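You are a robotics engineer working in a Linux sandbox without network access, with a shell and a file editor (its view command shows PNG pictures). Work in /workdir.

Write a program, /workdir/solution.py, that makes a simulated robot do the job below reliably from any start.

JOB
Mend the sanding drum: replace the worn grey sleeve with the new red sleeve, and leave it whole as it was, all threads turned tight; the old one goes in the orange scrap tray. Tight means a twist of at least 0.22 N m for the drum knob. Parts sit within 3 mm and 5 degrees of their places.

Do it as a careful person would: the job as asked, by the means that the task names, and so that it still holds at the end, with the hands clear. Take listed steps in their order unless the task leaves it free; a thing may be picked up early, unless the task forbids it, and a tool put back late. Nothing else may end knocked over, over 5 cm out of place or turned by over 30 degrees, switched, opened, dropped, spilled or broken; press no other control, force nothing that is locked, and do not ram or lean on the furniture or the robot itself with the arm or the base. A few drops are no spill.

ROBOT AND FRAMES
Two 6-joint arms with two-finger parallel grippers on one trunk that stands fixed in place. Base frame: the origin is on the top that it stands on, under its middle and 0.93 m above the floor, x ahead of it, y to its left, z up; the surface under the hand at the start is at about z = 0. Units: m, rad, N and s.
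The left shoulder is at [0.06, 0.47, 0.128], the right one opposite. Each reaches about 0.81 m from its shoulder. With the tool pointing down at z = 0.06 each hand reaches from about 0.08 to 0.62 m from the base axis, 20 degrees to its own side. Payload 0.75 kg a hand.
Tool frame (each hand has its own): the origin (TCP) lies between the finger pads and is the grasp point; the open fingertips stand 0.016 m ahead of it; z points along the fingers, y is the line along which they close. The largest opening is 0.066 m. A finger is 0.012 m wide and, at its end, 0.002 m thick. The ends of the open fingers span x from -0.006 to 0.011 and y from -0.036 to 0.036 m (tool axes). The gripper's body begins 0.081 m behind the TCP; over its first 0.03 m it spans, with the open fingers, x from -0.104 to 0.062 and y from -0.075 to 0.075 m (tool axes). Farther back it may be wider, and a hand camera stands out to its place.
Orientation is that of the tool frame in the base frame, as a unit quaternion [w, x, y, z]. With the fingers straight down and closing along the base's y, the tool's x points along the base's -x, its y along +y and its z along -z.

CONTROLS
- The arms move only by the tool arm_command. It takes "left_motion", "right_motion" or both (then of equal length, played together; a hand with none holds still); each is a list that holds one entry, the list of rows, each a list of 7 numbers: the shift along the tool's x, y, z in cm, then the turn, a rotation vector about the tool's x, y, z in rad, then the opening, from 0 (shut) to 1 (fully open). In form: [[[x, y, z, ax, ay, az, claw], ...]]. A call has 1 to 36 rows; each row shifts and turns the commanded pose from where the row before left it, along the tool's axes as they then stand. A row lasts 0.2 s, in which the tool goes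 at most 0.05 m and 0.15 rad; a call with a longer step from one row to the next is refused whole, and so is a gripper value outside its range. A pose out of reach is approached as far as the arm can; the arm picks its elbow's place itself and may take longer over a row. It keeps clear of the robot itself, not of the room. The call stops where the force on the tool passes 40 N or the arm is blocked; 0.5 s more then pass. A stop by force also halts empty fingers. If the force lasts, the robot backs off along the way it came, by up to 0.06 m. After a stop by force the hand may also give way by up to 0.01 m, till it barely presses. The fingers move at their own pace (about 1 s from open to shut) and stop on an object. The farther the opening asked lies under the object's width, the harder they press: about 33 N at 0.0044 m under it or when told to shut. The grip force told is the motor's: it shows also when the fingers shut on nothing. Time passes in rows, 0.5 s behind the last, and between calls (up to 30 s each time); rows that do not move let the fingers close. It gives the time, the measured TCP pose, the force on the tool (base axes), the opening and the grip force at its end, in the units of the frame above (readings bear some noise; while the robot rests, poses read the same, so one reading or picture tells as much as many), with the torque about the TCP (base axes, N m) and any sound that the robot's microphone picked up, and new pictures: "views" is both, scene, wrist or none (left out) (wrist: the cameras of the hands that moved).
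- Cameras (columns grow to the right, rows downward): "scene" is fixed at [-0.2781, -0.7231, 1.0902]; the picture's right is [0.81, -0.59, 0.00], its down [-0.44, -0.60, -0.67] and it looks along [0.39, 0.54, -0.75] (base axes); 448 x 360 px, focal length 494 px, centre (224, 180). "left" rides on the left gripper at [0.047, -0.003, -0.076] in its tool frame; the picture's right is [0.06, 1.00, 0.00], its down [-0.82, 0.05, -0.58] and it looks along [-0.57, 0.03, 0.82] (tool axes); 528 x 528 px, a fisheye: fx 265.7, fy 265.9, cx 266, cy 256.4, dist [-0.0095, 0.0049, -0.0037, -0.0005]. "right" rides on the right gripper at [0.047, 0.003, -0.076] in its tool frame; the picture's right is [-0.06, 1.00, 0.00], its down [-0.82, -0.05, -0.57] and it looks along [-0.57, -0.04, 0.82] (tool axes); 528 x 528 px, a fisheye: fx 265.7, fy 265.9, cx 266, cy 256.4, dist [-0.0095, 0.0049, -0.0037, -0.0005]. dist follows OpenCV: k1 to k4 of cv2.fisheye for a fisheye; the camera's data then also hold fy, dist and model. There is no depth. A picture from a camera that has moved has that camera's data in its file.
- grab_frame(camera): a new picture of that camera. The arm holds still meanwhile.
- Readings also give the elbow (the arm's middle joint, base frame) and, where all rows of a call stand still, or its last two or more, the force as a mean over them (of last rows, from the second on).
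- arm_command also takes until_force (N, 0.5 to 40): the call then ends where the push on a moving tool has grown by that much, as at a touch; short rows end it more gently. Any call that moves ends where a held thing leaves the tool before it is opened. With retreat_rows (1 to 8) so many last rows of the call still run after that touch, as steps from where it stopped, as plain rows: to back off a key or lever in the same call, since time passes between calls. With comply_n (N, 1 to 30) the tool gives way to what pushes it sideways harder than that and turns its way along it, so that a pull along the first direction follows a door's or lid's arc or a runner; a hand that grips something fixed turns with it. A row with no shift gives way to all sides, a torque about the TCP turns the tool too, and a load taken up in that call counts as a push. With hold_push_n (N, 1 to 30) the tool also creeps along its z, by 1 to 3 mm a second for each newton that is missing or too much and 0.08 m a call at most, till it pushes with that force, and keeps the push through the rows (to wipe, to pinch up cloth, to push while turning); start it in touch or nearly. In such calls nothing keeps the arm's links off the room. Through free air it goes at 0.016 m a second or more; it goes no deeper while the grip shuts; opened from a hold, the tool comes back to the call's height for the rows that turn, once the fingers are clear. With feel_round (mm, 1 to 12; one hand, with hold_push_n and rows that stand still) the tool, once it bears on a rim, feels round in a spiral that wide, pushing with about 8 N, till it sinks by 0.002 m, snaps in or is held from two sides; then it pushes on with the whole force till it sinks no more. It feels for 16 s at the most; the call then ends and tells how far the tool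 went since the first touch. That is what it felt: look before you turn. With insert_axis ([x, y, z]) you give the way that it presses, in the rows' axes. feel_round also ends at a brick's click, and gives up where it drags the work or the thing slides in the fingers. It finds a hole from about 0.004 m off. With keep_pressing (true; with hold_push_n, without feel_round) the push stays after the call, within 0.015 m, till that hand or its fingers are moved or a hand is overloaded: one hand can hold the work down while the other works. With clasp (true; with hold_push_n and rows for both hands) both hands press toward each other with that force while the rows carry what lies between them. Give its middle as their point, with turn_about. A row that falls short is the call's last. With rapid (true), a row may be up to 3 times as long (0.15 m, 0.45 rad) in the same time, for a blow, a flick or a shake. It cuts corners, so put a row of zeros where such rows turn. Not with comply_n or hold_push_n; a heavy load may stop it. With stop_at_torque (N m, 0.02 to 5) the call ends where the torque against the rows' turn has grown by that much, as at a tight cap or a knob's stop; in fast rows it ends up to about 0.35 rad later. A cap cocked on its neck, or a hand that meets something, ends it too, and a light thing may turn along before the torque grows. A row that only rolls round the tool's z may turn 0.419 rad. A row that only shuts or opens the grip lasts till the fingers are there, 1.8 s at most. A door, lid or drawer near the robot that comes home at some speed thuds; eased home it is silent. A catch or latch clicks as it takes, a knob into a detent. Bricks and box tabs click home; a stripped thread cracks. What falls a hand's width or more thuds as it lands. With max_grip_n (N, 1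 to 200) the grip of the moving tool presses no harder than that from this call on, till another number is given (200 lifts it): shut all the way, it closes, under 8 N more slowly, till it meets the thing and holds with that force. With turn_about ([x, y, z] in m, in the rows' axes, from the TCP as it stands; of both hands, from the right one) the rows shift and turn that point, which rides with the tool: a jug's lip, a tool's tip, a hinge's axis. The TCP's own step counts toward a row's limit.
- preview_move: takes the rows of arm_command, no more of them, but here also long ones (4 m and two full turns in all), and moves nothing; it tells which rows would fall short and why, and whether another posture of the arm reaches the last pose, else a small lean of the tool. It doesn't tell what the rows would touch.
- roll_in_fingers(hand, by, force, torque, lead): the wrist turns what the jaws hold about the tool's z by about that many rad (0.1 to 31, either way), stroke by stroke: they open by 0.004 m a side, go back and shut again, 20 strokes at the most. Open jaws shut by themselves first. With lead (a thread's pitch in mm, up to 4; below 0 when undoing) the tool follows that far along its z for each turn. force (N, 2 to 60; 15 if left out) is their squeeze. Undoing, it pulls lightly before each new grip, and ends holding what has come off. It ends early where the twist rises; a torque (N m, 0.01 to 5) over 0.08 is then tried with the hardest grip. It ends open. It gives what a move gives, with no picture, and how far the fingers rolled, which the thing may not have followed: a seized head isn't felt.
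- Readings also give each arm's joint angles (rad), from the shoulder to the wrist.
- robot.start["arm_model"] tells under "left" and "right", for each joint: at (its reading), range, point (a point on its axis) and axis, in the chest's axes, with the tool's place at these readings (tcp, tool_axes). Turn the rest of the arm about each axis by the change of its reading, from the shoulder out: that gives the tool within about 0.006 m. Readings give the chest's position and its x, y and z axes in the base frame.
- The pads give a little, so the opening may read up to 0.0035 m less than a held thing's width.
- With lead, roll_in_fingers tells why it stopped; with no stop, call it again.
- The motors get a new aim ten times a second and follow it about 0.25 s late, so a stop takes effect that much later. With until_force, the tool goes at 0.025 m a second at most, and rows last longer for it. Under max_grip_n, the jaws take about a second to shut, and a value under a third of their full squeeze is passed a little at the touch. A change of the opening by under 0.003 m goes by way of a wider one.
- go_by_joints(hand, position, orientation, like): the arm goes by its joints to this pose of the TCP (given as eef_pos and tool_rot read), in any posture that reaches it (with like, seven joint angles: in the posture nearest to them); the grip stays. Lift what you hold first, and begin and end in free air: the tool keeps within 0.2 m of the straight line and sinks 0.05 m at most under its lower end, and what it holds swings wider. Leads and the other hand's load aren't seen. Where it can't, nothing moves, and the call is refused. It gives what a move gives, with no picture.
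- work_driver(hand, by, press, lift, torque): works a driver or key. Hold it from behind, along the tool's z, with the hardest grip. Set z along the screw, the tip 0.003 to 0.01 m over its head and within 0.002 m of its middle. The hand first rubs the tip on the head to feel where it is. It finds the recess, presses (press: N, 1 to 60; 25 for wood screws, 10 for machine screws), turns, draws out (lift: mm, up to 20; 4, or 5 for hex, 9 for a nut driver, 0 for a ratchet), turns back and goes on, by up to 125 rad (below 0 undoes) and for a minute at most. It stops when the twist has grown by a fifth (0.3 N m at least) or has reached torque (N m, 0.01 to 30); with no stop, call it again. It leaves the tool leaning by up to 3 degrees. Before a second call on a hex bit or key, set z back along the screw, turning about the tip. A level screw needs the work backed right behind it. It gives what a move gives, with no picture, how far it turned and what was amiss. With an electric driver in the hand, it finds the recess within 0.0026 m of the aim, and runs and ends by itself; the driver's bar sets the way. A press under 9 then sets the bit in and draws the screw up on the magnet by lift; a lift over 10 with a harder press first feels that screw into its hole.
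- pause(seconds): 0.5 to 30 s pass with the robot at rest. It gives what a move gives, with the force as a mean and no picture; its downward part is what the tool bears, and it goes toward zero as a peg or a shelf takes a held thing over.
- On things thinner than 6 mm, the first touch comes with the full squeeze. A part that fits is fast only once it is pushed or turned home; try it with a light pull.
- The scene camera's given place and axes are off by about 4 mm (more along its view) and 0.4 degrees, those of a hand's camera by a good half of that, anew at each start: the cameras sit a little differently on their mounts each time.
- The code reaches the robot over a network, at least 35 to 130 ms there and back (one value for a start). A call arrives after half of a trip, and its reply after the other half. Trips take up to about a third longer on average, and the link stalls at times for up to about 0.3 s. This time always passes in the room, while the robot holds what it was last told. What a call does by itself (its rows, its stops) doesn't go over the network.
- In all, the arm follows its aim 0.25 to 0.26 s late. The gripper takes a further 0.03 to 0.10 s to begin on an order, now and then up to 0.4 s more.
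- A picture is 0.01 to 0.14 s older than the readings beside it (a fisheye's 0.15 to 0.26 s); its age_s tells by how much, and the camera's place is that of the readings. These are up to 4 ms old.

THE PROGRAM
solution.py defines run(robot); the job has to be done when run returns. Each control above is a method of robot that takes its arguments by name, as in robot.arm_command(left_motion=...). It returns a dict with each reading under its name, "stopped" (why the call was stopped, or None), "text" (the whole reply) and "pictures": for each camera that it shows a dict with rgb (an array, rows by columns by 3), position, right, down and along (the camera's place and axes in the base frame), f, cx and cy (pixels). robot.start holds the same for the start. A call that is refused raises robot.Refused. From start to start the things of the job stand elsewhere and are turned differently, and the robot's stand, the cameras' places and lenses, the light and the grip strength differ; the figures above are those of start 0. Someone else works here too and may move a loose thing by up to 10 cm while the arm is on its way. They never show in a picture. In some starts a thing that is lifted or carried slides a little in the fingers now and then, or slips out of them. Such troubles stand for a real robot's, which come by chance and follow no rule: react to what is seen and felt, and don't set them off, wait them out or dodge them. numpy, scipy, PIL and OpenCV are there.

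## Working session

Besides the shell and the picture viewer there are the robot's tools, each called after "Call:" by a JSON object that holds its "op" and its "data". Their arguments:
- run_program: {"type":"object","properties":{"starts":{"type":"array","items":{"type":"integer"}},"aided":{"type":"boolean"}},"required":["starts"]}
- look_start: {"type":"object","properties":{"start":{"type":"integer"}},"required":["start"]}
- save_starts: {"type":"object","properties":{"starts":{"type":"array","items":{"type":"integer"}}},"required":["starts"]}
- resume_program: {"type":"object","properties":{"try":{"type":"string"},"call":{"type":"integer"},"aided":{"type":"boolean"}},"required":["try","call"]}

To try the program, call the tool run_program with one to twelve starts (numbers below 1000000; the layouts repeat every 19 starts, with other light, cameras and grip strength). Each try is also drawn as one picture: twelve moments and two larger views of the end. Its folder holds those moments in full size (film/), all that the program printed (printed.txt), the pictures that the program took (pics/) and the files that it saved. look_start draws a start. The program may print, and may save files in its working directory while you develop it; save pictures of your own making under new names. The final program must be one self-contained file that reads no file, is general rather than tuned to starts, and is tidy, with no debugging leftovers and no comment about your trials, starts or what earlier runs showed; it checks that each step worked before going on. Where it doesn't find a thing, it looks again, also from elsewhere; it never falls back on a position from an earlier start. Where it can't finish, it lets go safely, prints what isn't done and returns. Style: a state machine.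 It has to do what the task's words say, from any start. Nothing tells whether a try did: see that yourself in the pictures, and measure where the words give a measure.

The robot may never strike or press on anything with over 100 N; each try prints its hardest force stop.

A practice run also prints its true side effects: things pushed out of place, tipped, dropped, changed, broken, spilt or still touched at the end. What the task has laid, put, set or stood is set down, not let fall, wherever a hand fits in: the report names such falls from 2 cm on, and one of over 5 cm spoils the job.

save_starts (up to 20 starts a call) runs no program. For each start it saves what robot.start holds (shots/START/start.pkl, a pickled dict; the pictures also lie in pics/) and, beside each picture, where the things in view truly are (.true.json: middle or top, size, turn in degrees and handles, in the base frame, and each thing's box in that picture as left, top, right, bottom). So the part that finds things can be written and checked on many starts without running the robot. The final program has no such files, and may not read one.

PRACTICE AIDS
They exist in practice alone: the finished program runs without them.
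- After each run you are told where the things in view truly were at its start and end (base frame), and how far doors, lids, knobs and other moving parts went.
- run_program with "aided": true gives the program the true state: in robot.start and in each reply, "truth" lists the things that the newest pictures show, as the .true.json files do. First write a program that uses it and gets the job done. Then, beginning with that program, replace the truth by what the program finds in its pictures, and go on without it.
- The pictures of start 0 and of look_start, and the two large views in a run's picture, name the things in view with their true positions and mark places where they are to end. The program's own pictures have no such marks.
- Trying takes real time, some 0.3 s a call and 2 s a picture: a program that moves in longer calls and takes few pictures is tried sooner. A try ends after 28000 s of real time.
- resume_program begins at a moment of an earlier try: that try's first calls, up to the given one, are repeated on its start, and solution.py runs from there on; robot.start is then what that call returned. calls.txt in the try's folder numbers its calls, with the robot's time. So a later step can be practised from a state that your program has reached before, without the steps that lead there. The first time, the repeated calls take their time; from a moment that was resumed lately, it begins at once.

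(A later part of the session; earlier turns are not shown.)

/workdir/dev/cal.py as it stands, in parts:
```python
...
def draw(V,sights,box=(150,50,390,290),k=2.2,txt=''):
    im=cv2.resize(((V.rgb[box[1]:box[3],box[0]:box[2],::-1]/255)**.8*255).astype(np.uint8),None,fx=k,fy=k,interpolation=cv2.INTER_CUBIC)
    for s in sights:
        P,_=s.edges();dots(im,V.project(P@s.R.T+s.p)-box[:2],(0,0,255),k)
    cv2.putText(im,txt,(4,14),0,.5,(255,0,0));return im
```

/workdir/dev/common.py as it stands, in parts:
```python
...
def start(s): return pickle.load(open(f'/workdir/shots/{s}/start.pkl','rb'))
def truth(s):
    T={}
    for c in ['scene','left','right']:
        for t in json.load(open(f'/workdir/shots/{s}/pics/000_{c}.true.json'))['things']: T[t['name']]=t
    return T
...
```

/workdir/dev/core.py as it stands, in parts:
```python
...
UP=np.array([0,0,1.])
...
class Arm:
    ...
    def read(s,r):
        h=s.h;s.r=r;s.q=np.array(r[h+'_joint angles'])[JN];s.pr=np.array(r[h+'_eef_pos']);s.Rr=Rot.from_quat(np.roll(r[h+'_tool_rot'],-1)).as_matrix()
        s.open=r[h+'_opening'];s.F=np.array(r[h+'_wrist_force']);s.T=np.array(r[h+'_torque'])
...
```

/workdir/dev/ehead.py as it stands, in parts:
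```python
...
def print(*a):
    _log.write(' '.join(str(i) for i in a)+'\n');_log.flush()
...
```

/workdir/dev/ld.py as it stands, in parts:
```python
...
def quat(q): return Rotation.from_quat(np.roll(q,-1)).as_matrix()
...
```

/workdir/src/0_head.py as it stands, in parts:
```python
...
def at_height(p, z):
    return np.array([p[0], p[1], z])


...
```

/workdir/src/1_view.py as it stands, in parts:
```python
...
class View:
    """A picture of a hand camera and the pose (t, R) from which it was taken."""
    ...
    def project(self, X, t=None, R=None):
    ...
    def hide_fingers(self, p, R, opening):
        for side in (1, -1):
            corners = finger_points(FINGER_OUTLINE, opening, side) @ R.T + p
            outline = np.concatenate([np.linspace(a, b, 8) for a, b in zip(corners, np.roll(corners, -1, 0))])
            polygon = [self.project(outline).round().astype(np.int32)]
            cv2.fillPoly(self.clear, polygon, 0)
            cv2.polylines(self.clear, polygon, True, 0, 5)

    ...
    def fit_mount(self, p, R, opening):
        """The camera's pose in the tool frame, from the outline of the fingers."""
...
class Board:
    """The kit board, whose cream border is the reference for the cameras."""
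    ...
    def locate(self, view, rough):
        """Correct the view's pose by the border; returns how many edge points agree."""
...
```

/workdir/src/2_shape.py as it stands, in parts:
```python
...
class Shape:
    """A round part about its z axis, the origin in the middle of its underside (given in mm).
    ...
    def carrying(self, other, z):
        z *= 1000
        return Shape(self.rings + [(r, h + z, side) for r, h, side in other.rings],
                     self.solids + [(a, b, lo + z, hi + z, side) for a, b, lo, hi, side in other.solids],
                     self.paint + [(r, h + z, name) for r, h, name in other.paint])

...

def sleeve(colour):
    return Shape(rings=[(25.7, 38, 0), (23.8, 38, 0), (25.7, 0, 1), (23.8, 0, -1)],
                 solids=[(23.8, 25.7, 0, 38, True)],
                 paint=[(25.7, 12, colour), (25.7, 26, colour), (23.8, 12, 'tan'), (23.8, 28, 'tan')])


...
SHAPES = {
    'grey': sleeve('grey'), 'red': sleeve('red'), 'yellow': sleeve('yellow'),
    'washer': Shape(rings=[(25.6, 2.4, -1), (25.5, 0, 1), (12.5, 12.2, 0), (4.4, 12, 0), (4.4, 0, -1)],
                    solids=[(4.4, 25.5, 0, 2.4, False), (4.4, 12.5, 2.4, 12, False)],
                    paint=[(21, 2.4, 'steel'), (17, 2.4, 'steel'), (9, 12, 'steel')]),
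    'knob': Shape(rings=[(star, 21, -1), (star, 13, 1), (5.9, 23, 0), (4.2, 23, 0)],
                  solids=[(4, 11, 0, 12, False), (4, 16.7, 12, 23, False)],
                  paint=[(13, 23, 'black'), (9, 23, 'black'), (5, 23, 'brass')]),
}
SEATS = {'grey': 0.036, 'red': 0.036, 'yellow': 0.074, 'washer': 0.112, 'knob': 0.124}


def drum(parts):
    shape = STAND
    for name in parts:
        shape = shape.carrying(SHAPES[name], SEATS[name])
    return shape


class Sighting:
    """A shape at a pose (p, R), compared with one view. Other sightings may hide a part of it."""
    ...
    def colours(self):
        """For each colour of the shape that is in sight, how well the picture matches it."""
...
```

```bash
cd /workdir && cat dev/ld.py dev/cal.py dev/v1.py dev/v7.py dev/show.py
```

```text
import sys,glob,pickle,time,json
from common import start,truth,dots
from plot import grid as sheet
def build(*names):
    return ''.join(open(f).read() for f in sorted(glob.glob('/workdir/src/[0-9]*.py')) if not names or f.split('/')[-1][0] in names)
exec(compile(build(),'sol','exec'))
np.set_printoptions(linewidth=200,suppress=True,precision=4)
def quat(q): return Rotation.from_quat(np.roll(q,-1)).as_matrix()
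def log(n): return pickle.load(open(sorted(glob.glob(f'/workdir/runs/{n:03d}_*'))[0]+'/log.pkl','rb'))
from ld import *
from scipy.optimize import least_squares
NM={'worn grey sleeve':'grey','new red sleeve':'red','yellow sleeve':'yellow','flange washer':'washer','drum knob':'knob','sanding drum stand':'stand'}
def mkview(L,i):
    v=L['views'][i];V=View(v['pic']);V.t,V.R=v['t'],v['R'];V.hide_fingers(v['p'],v['Rt'],v['open']);V.n=Board(*L['b']).locate(V,False)
    T={}
    for t in v['truth']:
        if t['name'] in NM:
            k=NM[t['name']];h=(SHAPES.get(k) or STAND).height;T[k]=(np.array(t['centre'])-UP*h/2,rot(UP*np.radians(t['yaw'])))
    if 'stand' in T:T['stand'][0][2]=MAT_Z
    return V,T,v
def draw(V,sights,box=(150,50,390,290),k=2.2,txt=''):
    im=cv2.resize(((V.rgb[box[1]:box[3],box[0]:box[2],::-1]/255)**.8*255).astype(np.uint8),None,fx=k,fy=k,interpolation=cv2.INTER_CUBIC)
    for s in sights:
        P,_=s.edges();dots(im,V.project(P@s.R.T+s.p)-box[:2],(0,0,255),k)
    cv2.putText(im,txt,(4,14),0,.5,(255,0,0));return im
from ld import *
ims=[]
for s in range(19):
    st=start(s);T=truth(s);b=T.get('sanding drum kit board')
    for h in('left','right'):
        p,R,o=np.array(st[h+'_eef_pos']),quat(st[h+'_tool_rot']),st[h+'_opening']
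        mt,mR,q=View(st['pictures'][h]).fit_mount(p,R,o)
        t0=time.time();res=[]
        V=View(st['pictures'][h]);V.t,V.R=p+R@mt,R@mR;V.hide_fingers(p,R,o)
        for B in Board.search(V):
            V.t,V.R=p+R@mt,R@mR;n=B.locate(V,True);res.append((n,B.p[:2].round(2).tolist(),round(np.degrees(B.yaw))))
        print(s,h[0],(mt*1000).round(1),round(q,2),p[:2].round(2),res,b and (b['centre'][:2],b['yaw']),V.mat,round(time.time()-t0,1))
        if s in(0,4):ims.append((V.rgb[...,::-1]*(.4+.6*V.clear[...,None])+40*(1-V.clear[...,None])*[0,0,1]).astype(np.uint8))
cv2.imwrite('z.png',sheet(ims[:2],2))
from cal import *
Ls={n:log(n) for n in(8,9,11)};ims=[]
def test(n,i,k,on,show=False):
    V,T,v=mkview(Ls[n],i);Rt=v['Rt'];t0=time.time()
    p0,R0=T[k];p0=(p0-v['p'])@Rt*[1,0,1]+[.003,0,-.002];p0=v['p']+Rt@p0;sh=SHAPES[k]
    s=Sighting(V,sh,p0,R0).search(grid(span(.007,.0005),span(.0006,.0006),span(.008,.002))@np.array([[.9,0,.44],[0,1,0],[-.44,0,.9]])@Rt.T,[Rt[:,1]*a for a in span(.3,.06)],[.004,.001,.004,.02,.15,.1 if sh.lobed else 1e-4],Rt)
    d=Sighting(V,drum(on),T['stand'][0],behind=[s]).search(grid(span(.006,.001),span(.006,.001),[0]),[UP*0],[.004,.004,.0003,.004,.004,1e-4])
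    tt={NM.get(t['name']):t for t in v['truth']};mid=s.p+s.R@UP*sh.height/2;top=d.p+d.R@UP*.125
    print(n,i,k,'held-truth',((mid-tt[k]['centre'])*1000).round(1),'stand-truth',((top-T['stand'][0])*1000).round(1)[:2],'rel err',((mid-tt[k]['centre']-top+T['stand'][0])*1000).round(1)[:2],'tilt',round(np.degrees(tilt_of(s.R)),1),tt[k]['tilt'],'in tool',((mid-v['p'])@Rt*1000).round(1),round(s.agree,2),round(d.agree,2),{a:round(b,2) for a,b in {**d.colours(),**s.colours()}.items()},round(time.time()-t0,1))
    if show:ims.append(draw(V,[s,d],txt=f'{n} {i}'))
for i in(0,1,2,5,7,12,15,17,20,22):test(9,i,'grey',[],i==2)
for i in(29,30,31):test(9,i,'yellow',['grey'],i==30)
for i in(37,38,39,42,44,47,49,52,54,59,60):test(9,i,'washer',['grey','yellow'],i in(39,52))
for i in(18,20,21,23,24):test(11,i,'knob',['grey','yellow','washer'],i in(18,21))
test(8,18,'knob',['grey','yellow','washer'])
cv2.imwrite('z.png',sheet(ims,3))
import sys,glob;from common import *;from plot import grid
d=sorted(glob.glob(f'../runs/{int(sys.argv[1]):03d}_*'))[0];L=pickle.load(open(d+'/log.pkl','rb'))
idx=[int(i) for i in sys.argv[2].split(',')];box=eval(sys.argv[3]) if len(sys.argv)>3 else (0,0,528,400);k=float(sys.argv[4]) if len(sys.argv)>4 else 1
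ims=[]
for i in idx:
    v=L['views'][i];im=((v['pic']['rgb'][box[1]:box[3],box[0]:box[2],::-1]/255)**.75*255).astype(np.uint8);im=cv2.resize(im,None,fx=k,fy=k,interpolation=cv2.INTER_CUBIC if k>1 else cv2.INTER_AREA)
    cv2.putText(im,f"{i} {v['tag']}",(4,14),0,.5,(0,0,255));ims.append(im)
cv2.imwrite('z.png',grid(ims,min(len(ims),max(1,1600//ims[0].shape[1]))))
```

```bash
cd /workdir && cat dev/ehead.py dev/e5.py dev/e6.py dev/e7.py dev/e8.py dev/common.py; cat shots/7/pics/*left*.true.json | head -80; ls shots/7 shots/7/pics; cat runs/013_start7/printed.txt | tail -40
```

```text
import pickle
np.set_printoptions(linewidth=200,suppress=True,precision=4)
class X: pass
x=X();x.views=[]
def tr(r,names=('drum knob','sanding drum stand')):
    return [(t['name'].split()[-2][:4]+t['name'].split()[-1][:3],t['centre'],t['yaw'],t['tilt']) for t in r.get('truth',[]) if t['name'] in names and 'centre' in t]
def look(a,tag='',first=False,names=('drum knob','sanding drum stand')):
    r=a.robot.grab_frame(camera=a.h)
    if a.h+'_eef_pos' in r:
        q=a.q;a.read(r);a.lag+=q-a.q
    V=View(r['pictures'][a.h]);n,rms,sd=a.locate(V,x.b,first)
    x.T={**x.T,**{t['name']:t for t in r['truth']}}
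    x.views.append(dict(tag=tag,h=a.h,pic=V.p,R=V.R,t=V.t,p=a.p,Rt=a.R,open=a.open,truth=r['truth']))
    print(f'[{len(x.views)-1}]',tag,a.h[0],n,round(rms,2),'p',a.p,'tilt',np.degrees(a.R[:2,2]).round(1),'dt',(a.dt*1000).round(1),np.degrees(logr(a.dR)).round(1),'o',a.open,'F',a.F,tr(r,names))
    return V
def setup(robot):
    st=robot.start;x.T={t['name']:t for t in st['truth']};b=x.T['sanding drum kit board'];x.b=[*b['centre'][:2],np.radians(b['yaw'])]
    A={h:Arm(robot,h) for h in('left','right')}
    for h,a in A.items():
        V=View(st['pictures'][h]);print(h,a.calibrate(V),a.mt,a.locate(V,x.b,True)[:2])
    return A
def save(A):
    for a in A.values():a.robot=None;a.r=None
    pickle.dump(dict(views=x.views,b=x.b,T=x.T,arms={h:a.__dict__ for h,a in A.items()}),open('log.pkl','wb'))
def run(robot):
    A=setup(robot)
    try: main(robot,A)
    finally: save(A)
def aim(a,c,frm,dist,z):
    d=np.array([*frm,0.]);d/=np.linalg.norm(d);cam=np.array([c[0],c[1],z])+d*dist
_log=open('log.txt','w')
def print(*a):
    _log.write(' '.join(str(i) for i in a)+'\n');_log.flush()
def roll(a,ang,step=.3,dz=0,hold=1,**kw):
    n=int(np.ceil(abs(ang)/step));r=a.rows([[0,0,dz*100/n,0,0,ang/n,a.grip]]*n+[[0,0,0,0,0,0,a.grip]]*hold,**kw);a.lag[5]=np.sign(a.ax[5]@a.R0[:,2]*ang)*a.band[5];return r
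def yawof(a): return np.arctan2(-a.R[0,1],a.R[1,1])
def at(n): return np.array(x.T[n]['centre'])
def P(c,z): return np.array([c[0],c[1],z])
def main(robot,A):
    a,Rt=A['left'],A['right'];R=down(0);S='sanding drum stand'
    def insert(name,half,ztop,zin,off,Rr=None):
        Rr=R if Rr is None else Rr
        look(a,'pre',names=(name,S));g=a.p-at(name);c=at(S)+[*off,0]
        hov=P(c,ztop+half+.004)+g;a.move(hov+[0,0,.003],Rr,step=.008);a.settle(hov,Rr);look(a,'hover',names=(name,S));hov=P(c,ztop+half+.004)+a.p-at(name);a.settle(hov,Rr,tries=6);look(a,f'hover {off}',names=(name,S))
        for z in zin:
            a.move(P(hov,z+half+g[2]),Rr,step=.002,free=False);look(a,f'in {z}',names=(name,S))
        return hov
    def out(z=.205):
        a.move(P(a.p,z),R,step=.008)
    def take(name,z,w=.066,Rr=R):
        a.jaw(w,1);c=at(name);a.move(P(c,.215),Rr);a.move(P(c,.11),Rr);look(a,'hover '+name,names=(name,));c=at(name);a.settle(P(c,z+.04),Rr)
        a.move(P(c,z+.003),Rr,step=.01);a.settle(P(c,z),Rr);a.jaw(0,3);look(a,'grip',names=(name,));a.move(P(c,.205),Rr,step=.012);a.move(P(at(S),.205),Rr,step=.012)
    for off in((.002,0),(0,.002),(-.0035,0),(0,-.0035)):
        print('---',off);insert('worn grey sleeve',.019,.123,(.118,.11),off);out(.175)
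    print('--- home');insert('worn grey sleeve',.019,.123,(.11,.08,.05,.046),(0,0));a.jaw(.062,2);out(.215)
    print('--- yellow');take('yellow sleeve',.051);insert('yellow sleeve',.019,.123,(.11,.088,.084),(0,0));a.jaw(.062,2);out(.215)
    print('--- washer');take('flange washer',.0335,.05)
    for off in((.001,0),(0,.0015),(-.002,0),(0,-.003)):
        print('---',off);insert('flange washer',.006,.146,(.142,.136),off);out(.18)
    insert('flange washer',.006,.146,(.14,.126,.123),(0,0));a.jaw(.04,2);out(.215);look(a,'end',names=tuple(x.T))
def main(robot,A):
    a,Rt=A['left'],A['right'];S='sanding drum stand';K='drum knob';R=down(0)
    look(a,'start',names=(S,K,'flange washer'))
    a.jaw(.06,1);c=at(K);a.move(P(c,.215),R);a.move(P(c,.11),R);look(a,'hover');c=at(K);a.settle(P(c,.08),R)
    a.move(P(c,.043),R,step=.01);a.settle(P(c,.040),R);a.jaw(0,3);look(a,'grip');a.move(P(c,.205),R,step=.012);a.move(P(at(S),.205),R,step=.012)
    print(a.q);roll(a,a.q[5]-2.8);print(a.q);R=down(yawof(a))
    look(a,'pre');g=a.p-at(K);c=at(S);print('g',g)
    hov=P(c,.146+.0115+.004)+g;a.move(hov+[0,0,.003],R,step=.008);a.settle(hov,R);look(a,'hover');hov=P(c,.146+.0115+.004)+a.p-at(K);a.settle(hov,R,tries=6);look(a,'hover')
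    for d in(.003,.005,.007,.009):
        a.move(hov-[0,0,d],R,step=.002,free=False);look(a,f'in {d}')
    for k in range(10):
        r=roll(a,5*np.pi/3,step=.3,dz=.0010,stop_at_torque=.15);print('   ',a.p,a.F,a.T,a.open,a.q,r['stopped']);look(a,'rolled')
        if r['stopped']:print(r['text']);break
        a.jaw(.055,3);roll(a,-5*np.pi/3,step=.4)
        look(a,'pre');c=at(K);ky=np.radians(x.T[K]['yaw']);yw=yawof(a);yw+=(ky-yw+np.pi/6)%(np.pi/3)-np.pi/6
        a.trace.clear();a.settle(c+[0,0,.017],down(yw),tries=6,tol=(.0006,.002,.012))
        a.jaw(0,3);print('stroke',k,a.open,a.p,len(a.trace))
def main(robot,A):
    a,Rt=A['left'],A['right'];S='sanding drum stand';K='drum knob';c=at(S);c[2]=0
    Rt.move(c+[0,-.2,.25],down(np.pi/2));Rt.move(c+[0,-.16,.17],down(np.pi/2,.9))
    yaw=np.radians(x.T[K]['yaw']);yaw=(yaw+np.pi/6)%(np.pi/3)-np.pi/6
    R=down(yaw);a.move(c+[0,.03,.215],R);a.settle(c+[0,0,.195],R);look(a,'hover')
    a.move(c+[0,0,.165],R,step=.008);a.settle(c+[0,0,.165],R);look(a,'down')
    roll(a,np.pi,.4)
    def regrip(n):
        look(a,'pre');c=at(K);ky=np.radians(x.T[K]['yaw']);yw=yawof(a);yw+=(ky-yw+np.pi/6)%(np.pi/3)-np.pi/6
        a.trace.clear();a.settle(c+[0,0,.017],down(yw),tries=6,tol=(.0006,.002,.012))
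        a.jaw(0,3,max_grip_n=n);print('stroke',a.open,a.p,len(a.trace))
    for k in range(8):
        regrip(12);roll(a,-5*np.pi/3,step=.3,dz=-.0012);look(a,'rolled')
        if k==7:break
        a.jaw(.055,3);roll(a,5*np.pi/3,step=.4)
    a.jaw(0,2,max_grip_n=200);R=down(yawof(a));a.move(P(at(S),.2),R,step=.005);look(a,'knob up');look(Rt,'side')
    if at(S)[2]>.08: return
    g=a.p-at(K);c=at(S);print('g',g)
    hov=P(c,.146+.0115+.004)+g;a.move(hov+[0,0,.003],R,step=.008);a.settle(hov,R);look(a,'hover');hov=P(c,.146+.0115+.004)+a.p-at(K);a.settle(hov,R,tries=6);look(a,'hover');look(Rt,'side')
    for d in(.003,.005,.007,.009):
        a.move(hov-[0,0,d],R,step=.002,free=False);look(a,f'in {d}')
    look(Rt,'side')
    for k in range(10):
        r=roll(a,5*np.pi/3,step=.2,dz=.0010,stop_at_torque=.15);print('   ',a.p,a.F,a.T,a.open,a.q,r['stopped']);look(a,'rolled')
        if r['stopped']:print(r['text']);break
        if at(K)[2]>.16 or x.T[K]['tilt']>3:return
        a.jaw(.055,3);roll(a,-5*np.pi/3,step=.4);regrip(200)
    look(Rt,'side')
    for k in range(8):
        r=roll(a,.08,step=.04,hold=2);print('   ',a.p,a.F,a.T,a.open,a.q,r['stopped']);look(a,'more')
    print(r['text'])
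    a.jaw(.055,3);look(a,'open');a.move(P(at(S),.215),down(yawof(a)));look(a,'end')
def main(robot,A):
    a,Rt=A['left'],A['right'];S='sanding drum stand';K='drum knob';c=at(S);c[2]=0
    yaw=np.radians(x.T[K]['yaw']);yaw=(yaw+np.pi/6)%(np.pi/3)-np.pi/6
    R=down(yaw);a.move(c+[0,.03,.215],R);a.settle(c+[0,0,.195],R);look(a,'hover')
    roll(a,-1.57,.4);look(a,'spin')
    for k in range(5):roll(a,1.047,.4);look(a,'spin')
    roll(a,-5*1.047+1.57,.4);a.settle(c+[0,0,.195],R)
    a.move(c+[0,0,.165],R,step=.008);a.settle(c+[0,0,.163],R);look(a,'down')
    roll(a,-1.57+.523,.4);look(a,'spin')
    for k in range(4):roll(a,1.047,.4);look(a,'spin')
    roll(a,-4*1.047,.4);R=down(yaw+2*1.047-1.047);a.settle(c+[0,0,.163],R);look(a,'down');print(a.q)
    a.jaw(0,3);q0=a.q[5];tot=0
    for k,d in enumerate([-.1]*10+[.1]*44):
        r=roll(a,d,step=.05,hold=2);tot+=d;T=[a.T[2]]
        txt=[l for l in r['text'].split('\n') if 'sound' in l or 'crack' in l or 'hear' in l]
        for i in range(4):a.rows([[0,0,0,0,0,0,0]]);T.append(a.T[2])
        print('   ',k,round(tot,2),'lag',round(a.q[5]-(q0-tot),4),np.array(T),np.mean(T).round(3),a.open,txt)
        if k%3==0:look(a,'more')
import pickle,json,numpy as np,cv2
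from scipy.spatial.transform import Rotation as Rot
def start(s): return pickle.load(open(f'/workdir/shots/{s}/start.pkl','rb'))
def truth(s):
    T={}
    for c in ['scene','left','right']:
        for t in json.load(open(f'/workdir/shots/{s}/pics/000_{c}.true.json'))['things']: T[t['name']]=t
    return T
def camR(p):
    M=np.array([p['right'],p['down'],p['along']],float).T
    u,_,v=np.linalg.svd(M); return u@v
def projc(p,X):
    X=np.atleast_2d(X)
    if p.get('model')=='fisheye':
        r=np.hypot(X[:,0],X[:,1])+1e-12; th=np.arctan2(r,X[:,2]); k=p['dist']
        td=th*(1+k[0]*th**2+k[1]*th**4+k[2]*th**6+k[3]*th**8)
        return np.c_[p['cx']+p['f']*td*X[:,0]/r,p['cy']+p['fy']*td*X[:,1]/r]
    return np.c_[p['cx']+p['f']*X[:,0]/X[:,2],p['cy']+p['f']*X[:,1]/X[:,2]]
def proj(p,X,R=None,t=None):
    R=camR(p) if R is None else R; t=np.array(p['position']) if t is None else t
    return projc(p,(np.atleast_2d(X)-t)@R)
def circ(c,r,z,n=90):
    a=np.linspace(0,2*np.pi,n,endpoint=False); return np.c_[c[0]+r*np.cos(a),c[1]+r*np.sin(a),np.full(n,z)]
def rect(c,size,yaw,z,n=60):
    a=np.radians(yaw);u=np.array([np.cos(a),np.sin(a),0])*size[0]/2;v=np.array([-np.sin(a),np.cos(a),0])*size[1]/2
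    c=np.array([c[0],c[1],z]);K=[c+u+v,c+u-v,c-u-v,c-u+v,c+u+v]
    return np.vstack([np.linspace(K[i],K[i+1],n) for i in range(4)])
def dots(im,uv,col,k=1):
    for u,v in uv:
        x,y=int(round((u+.5)*k-.5)),int(round((v+.5)*k-.5))
        if 0<=x<im.shape[1] and 0<=y<im.shape[0]: cv2.circle(im,(x,y),1 if k>1 else 0,col,-1)
{"time_s": 0.0, "things": [{"name": "sanding drum stand", "centre": [0.273, 0.013, 0.079], "size": [0.124, 0.124, 0.135], "yaw": -82.0, "tilt": 0, "foot_top_z": [0.011, 0.146], "box": [130, 68, 236, 172]}, {"name": "new red sleeve", "centre": [0.212, 0.158, 0.03], "size": [0.051, 0.051, 0.038], "yaw": -149.0, "tilt": 0, "foot_top_z": [0.011, 0.049], "box": [282, 55, 334, 100]}, {"name": "yellow sleeve", "centre": [0.273, 0.013, 0.104], "size": [0.051, 0.051, 0.038], "yaw": -82.0, "tilt": 0, "foot_top_z": [0.085, 0.123], "box": [151, 103, 196, 156]}, {"name": "flange washer", "centre": [0.273, 0.013, 0.129], "size": [0.051, 0.051, 0.012], "yaw": -82.0, "tilt": 0, "foot_top_z": [0.123, 0.135], "box": [129, 105, 189, 166]}, {"name": "drum knob", "centre": [0.273, 0.013, 0.146], "size": [0.041, 0.036, 0.023], "yaw": -82.0, "tilt": 0, "foot_top_z": [0.135, 0.158], "box": [120, 114, 177, 171]}, {"name": "worn grey sleeve", "centre": [0.273, 0.013, 0.066], "size": [0.051, 0.051, 0.038], "yaw": -82.0, "tilt": 0, "foot_top_z": [0.047, 0.085], "box": [162, 100, 203, 145]}, {"name": "scrap", "top": [0.264, -0.173, 0.015], "size": [0.114, 0.094], "yaw": -88.0}, {"name": "orange scrap tray", "centre": [0.264, -0.173, 0.025], "size": [0.12, 0.1, 0.028], "yaw": -88.0, "tilt": 0, "foot_top_z": [0.011, 0.039], "box": [14, 77, 121, 180]}, {"name": "sanding drum kit board", "centre": [0.305, 0.049, 0.006], "size": [0.62, 0.31, 0.011], "yaw": -88.0, "tilt": 0, "foot_top_z":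 [0.0, 0.011], "box": [-10, 46, 471, 246]}, {"name": "sanding drum leaflet", "centre": [0.614, -0.033, 0.133], "size": [0.42, 0.193, 0.265], "yaw": -82.0, "tilt": 0, "foot_top_z": [0.0, 0.265], "box": [66, 253, 311, 452]}]}shots/7:
pics
start.pkl

shots/7/pics:
000_left.json
000_left.png
000_left.true.json
000_right.json
000_right.png
000_right.true.json
000_scene.json
000_scene.png
000_scene.true.json
```

View /workdir/start0/pics/000_scene.png

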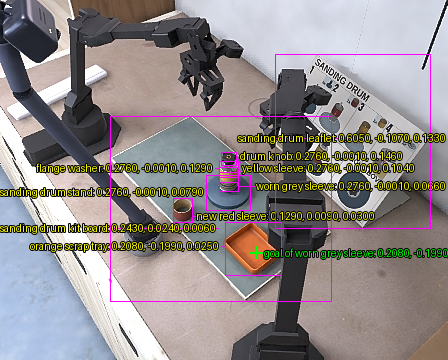

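View /workdir/start0/pics/000_right.png

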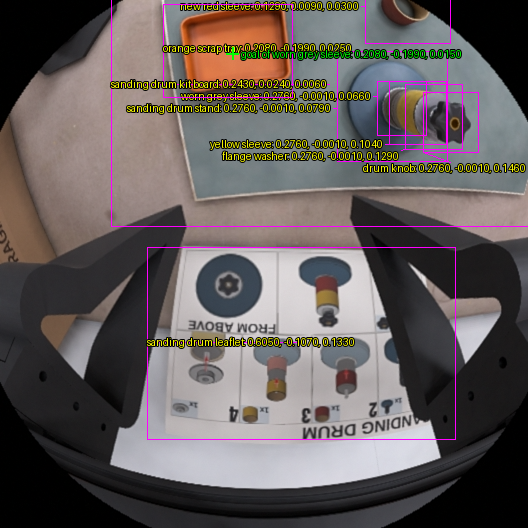

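```bash
cd /workdir && python - <<'E'
import re
s=open('src/2_shape.py').read()
s=s.replace('''def sleeve(colour):''','''def oblong(length, width):
    return lambda a: ((np.cos(a) / length) ** 12 + (np.sin(a) / width) ** 12) ** (-1 / 12)


def sleeve(colour):''')
s=s.replace('''                  paint=[(13, 23, 'black'), (9, 23, 'black'), (5, 23, 'brass')]),
}
SEATS = {'grey': 0.036, 'red': 0.036, 'yellow': 0.074, 'washer': 0.112, 'knob': 0.124}
''','''                  paint=[(13, 23, 'black'), (9, 23, 'black'), (5, 23, 'brass')]),
    'tray': Shape(rings=[(oblong(60, 50), 28, 0), (oblong(57, 47), 28, 0)],
                  solids=[(0, 46, 0, 4, False)],
                  paint=[(32, 4, 'orange'), (42, 16, 'orange'), (48, 28, 'orange')]),
}
SEATS = (0.036, 0.074, 0.112, 0.124)    # of the parts on the stand, from the lowest up
''')
s=s.replace('''    for name in parts:
        shape = shape.carrying(SHAPES[name], SEATS[name])
''','''    for name, seat in zip(parts, SEATS):
        shape = shape.carrying(SHAPES[name], seat)
''')
open('src/2_shape.py','w').write(s)
E
cd dev && cat > v8.py <<'E'
from cal import *
def startview(s,h):
    st=start(s);T=truth(s);b=T['sanding drum kit board'];B=Board(*b['centre'][:2],np.radians(b['yaw']))
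    p,R,o=np.array(st[h+'_eef_pos']),quat(st[h+'_tool_rot']),st[h+'_opening']
    mt,mR,q=View(st['pictures'][h]).fit_mount(p,R,o)
    V=View(st['pictures'][h]);V.t,V.R=p+R@mt,R@mR;V.hide_fingers(p,R,o);V.n=B.locate(V,True)
    return V,B,T
if __name__=='__main__':
  ims=[]
  for s in (0,3,7,9,12,14,15,16):
    V,B,T=startview(s,'right');t=T['orange scrap tray'];S=Sighting(V,SHAPES['tray'],at_height(t['centre'],MAT_Z),rot(UP*np.radians(t['yaw'])))
    c=V.project(S.p+UP*.02).astype(int).clip(80,440);print(s,V.n,S.colours())
    if V.n>170:ims.append(draw(V,[S],(c[0]-80,c[1]-80,c[0]+80,c[1]+80),3,str(s)))
  cv2.imwrite('z.png',sheet(ims[:6],3))
E
python v8.py
```

```text
0 179 {'orange': 0.6993149518966675}
3 206 {'orange': 0.7610176801681519}
7 259 {'orange': 0.7356944680213928}
9 208 {'orange': 0.7580094933509827}Traceback (most recent call last):
  File "/workdir/dev/v8.py", line 11, in <module>
    V,B,T=startview(s,'right');t=T['orange scrap tray'];S=Sighting(V,SHAPES['tray'],at_height(t['centre'],MAT_Z),rot(UP*np.radians(t['yaw'])))
          ~~~~~~~~~^^^^^^^^^^^
  File "/workdir/dev/v8.py", line 3, in startview
    st=start(s);T=truth(s);b=T['sanding drum kit board'];B=Board(*b['centre'][:2],np.radians(b['yaw']))
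                             ~^^^^^^^^^^^^^^^^^^^^^^^^^^
KeyError: 'sanding drum kit board'
```

View /workdir/dev/z.png

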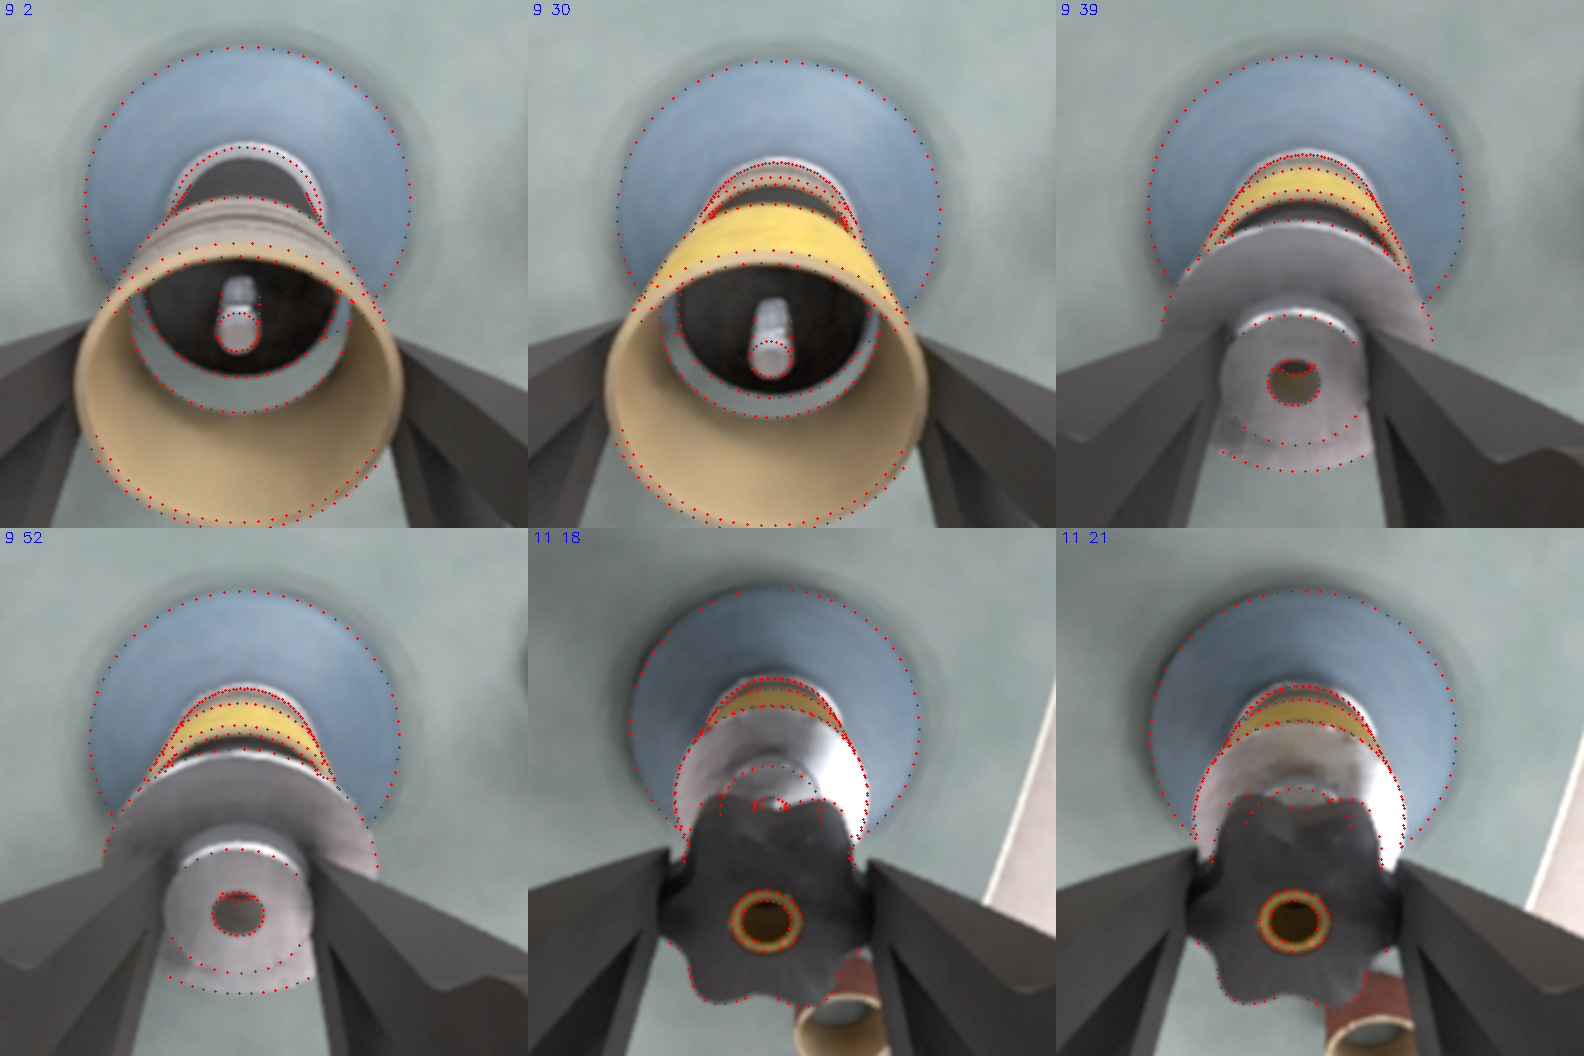

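```bash
cd /workdir/dev && grep -h "stroke" ../runs/011_start7/log.txt | head -20; grep -h "^\[1[5-9]\]\|^\[2[0-6]\]" ../runs/011_start7/log.txt | cut -c1-260; sed -i 's/for s in (0,3,7,9,12,14,15,16):/for s in (0,3,7,9,14,15,16,1,2,4):\n    if "sanding drum kit board" not in truth(s):continue/' v8.py && python v8.py
```

```text
stroke 0.0348 [0.2726 0.0139 0.1646] 6
stroke 0.0347 [0.2698 0.0124 0.1658] 6
stroke 0.0348 [0.272  0.0183 0.1653] 2
stroke 0.0348 [0.2747 0.0191 0.1653] 6
stroke 0.0351 [0.2759 0.0192 0.1646] 6
stroke 0.0353 [0.2753 0.0189 0.1678] 4
stroke 0.0349 [0.2736 0.0201 0.1688] 5
stroke 0.0347 [0.2768 0.0231 0.1725] 4
stroke 0.0346 [0.2768 0.0243 0.1713] 2
stroke 0.0342 [0.2736 0.0275 0.1684] 6
stroke 0.0345 [0.2749 0.0292 0.166 ] 6
stroke 0.0345 [0.2735 0.0329 0.1665] 6
stroke 0.0346 [0.2711 0.0338 0.1658] 3
stroke 0.0342 [0.2725 0.0361 0.1653] 5
stroke 0.0345 [0.2722 0.037  0.164 ] 5
[15] rolled l 159 0.17 p [0.2771 0.0243 0.1702] tilt [-0.2  0.4] dt [ 5.3 -0.2  0.9] [ 2.5 -1.9 -1.2] o 0.0349 F [ 0.   2.7 -7.4] [('drumsta', [0.277, 0.024, 0.079], -67.0, 0), ('drumkno', [0.277, 0.024, 0.154], -142.0, 0)]
[16] pre l 116 0.15 p [0.2751 0.0236 0.1719] tilt [-0.3  0.1] dt [ 4.8 -0.4  0.7] [ 2.4 -2.  -1.1] o 0.0547 F [-0.4  0.9 -3.6] [('drumsta', [0.277, 0.024, 0.079], -67.0, 0), ('drumkno', [0.277, 0.024, 0.154], -142.0, 0)]
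[17] rolled l 156 0.16 p [0.2771 0.0227 0.1771] tilt [ 0.5 -0.7] dt [ 4.8 -0.1  0.9] [ 2.4 -2.  -1. ] o 0.0347 F [ 5.4 -9.6  2.5] [('drumsta', [0.277, 0.024, 0.079], -67.0, 0), ('drumkno', [0.277, 0.023, 0.158], 158.0, 2)]
[18] knob up l 165 0.17 p [0.2766 0.0244 0.1965] tilt [-0.2  0.3] dt [ 4.7 -0.5  1. ] [ 2.4 -2.1 -1. ] o 0.0344 F [-5.7  9.1 -4.3] [('drumsta', [0.277, 0.024, 0.079], -67.0, 0), ('drumkno', [0.276, 0.026, 0.177], 158.0, 1)]
[19] side r 189 0.14 p [ 0.2712 -0.1466  0.1619] tilt [-0.5 44.6] dt [-7.   3.2 -3.1] [ 1.6  2.5 -6.3] o 0.066 F [1.4 0.6 4.1] [('drumsta', [0.277, 0.024, 0.079], -67.0, 0), ('drumkno', [0.276, 0.026, 0.177], 158.0, 1)]
[20] hover l 162 0.19 p [0.2773 0.0231 0.1813] tilt [-0.2  0.1] dt [ 4.9 -0.1  0.8] [ 2.4 -2.  -0.9] o 0.0344 F [  5.1 -10.9   2.4] [('drumsta', [0.277, 0.024, 0.079], -67.0, 0), ('drumkno', [0.277, 0.024, 0.162], 158.0, 1)]
[21] hover l 165 0.21 p [0.2772 0.023  0.1814] tilt [-0.2  0.1] dt [ 4.8 -0.2  0.9] [ 2.4 -2.  -0.9] o 0.0344 F [  5.1 -10.9   2.4] [('drumsta', [0.277, 0.024, 0.079], -67.0, 0), ('drumkno', [0.277, 0.024, 0.162], 158.0, 1)]
[22] side r 187 0.15 p [ 0.2715 -0.147   0.162 ] tilt [-0.5 44.6] dt [-6.7  2.8 -3. ] [ 1.6  2.6 -6.3] o 0.066 F [1.4 0.6 4.1] [('drumsta', [0.277, 0.024, 0.079], -67.0, 0), ('drumkno', [0.277, 0.024, 0.162], 158.0, 1)]
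[23] in 0.003 l 156 0.16 p [0.2787 0.0239 0.1779] tilt [ 0.2 -0.3] dt [ 4.6 -0.1  1. ] [ 2.5 -2.  -1.1] o 0.0344 F [  5.4 -11.3   3.1] [('drumsta', [0.277, 0.024, 0.079], -67.0, 0), ('drumkno', [0.279, 0.025, 0.159], 158.0, 1)]
[24] in 0.005 l 163 0.17 p [0.2775 0.0222 0.1776] tilt [-0.  -0.5] dt [ 5.  -0.4  1.1] [ 2.4 -2.  -1.1] o 0.0344 F [-0.7  2.1  0.7] [('drumsta', [0.277, 0.024, 0.079], -67.0, 0), ('drumkno', [0.277, 0.023, 0.158], 158.0, 1)]
[25] in 0.007 l 161 0.17 p [0.2772 0.0232 0.1733] tilt [-0.1 -0.2] dt [ 5.1 -0.3  1.1] [ 2.5 -1.9 -1.1] o 0.0344 F [-1.4  0.6  6.8] [('drumsta', [0.277, 0.024, 0.079], -67.0, 0), ('drumkno', [0.277, 0.024, 0.154], 158.0, 0)]
[26] in 0.009 l 162 0.17 p [0.2774 0.023  0.1734] tilt [-0.2 -0.2] dt [ 5.3 -0.4  1.2] [ 2.4 -1.8 -1.1] o 0.0344 F [ 1.6 -2.4 13.3] [('drumsta', [0.277, 0.024, 0.079], -67.0, 0), ('drumkno', [0.277, 0.024, 0.154], 158.0, 0)]
0 179 {'orange': 0.6993149518966675}
3 206 {'orange': 0.7610176801681519}
7 259 {'orange': 0.7356944680213928}
9 208 {'orange': 0.7580094933509827}
14 183 {'orange': 0.7444461584091187}
15 221 {'orange': 0.7803124189376831}
16 225 {'orange': 0.6784012317657471}
2 259 {'orange': 0.7128974199295044}
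4 260 {'orange': 0.6903340816497803}
```

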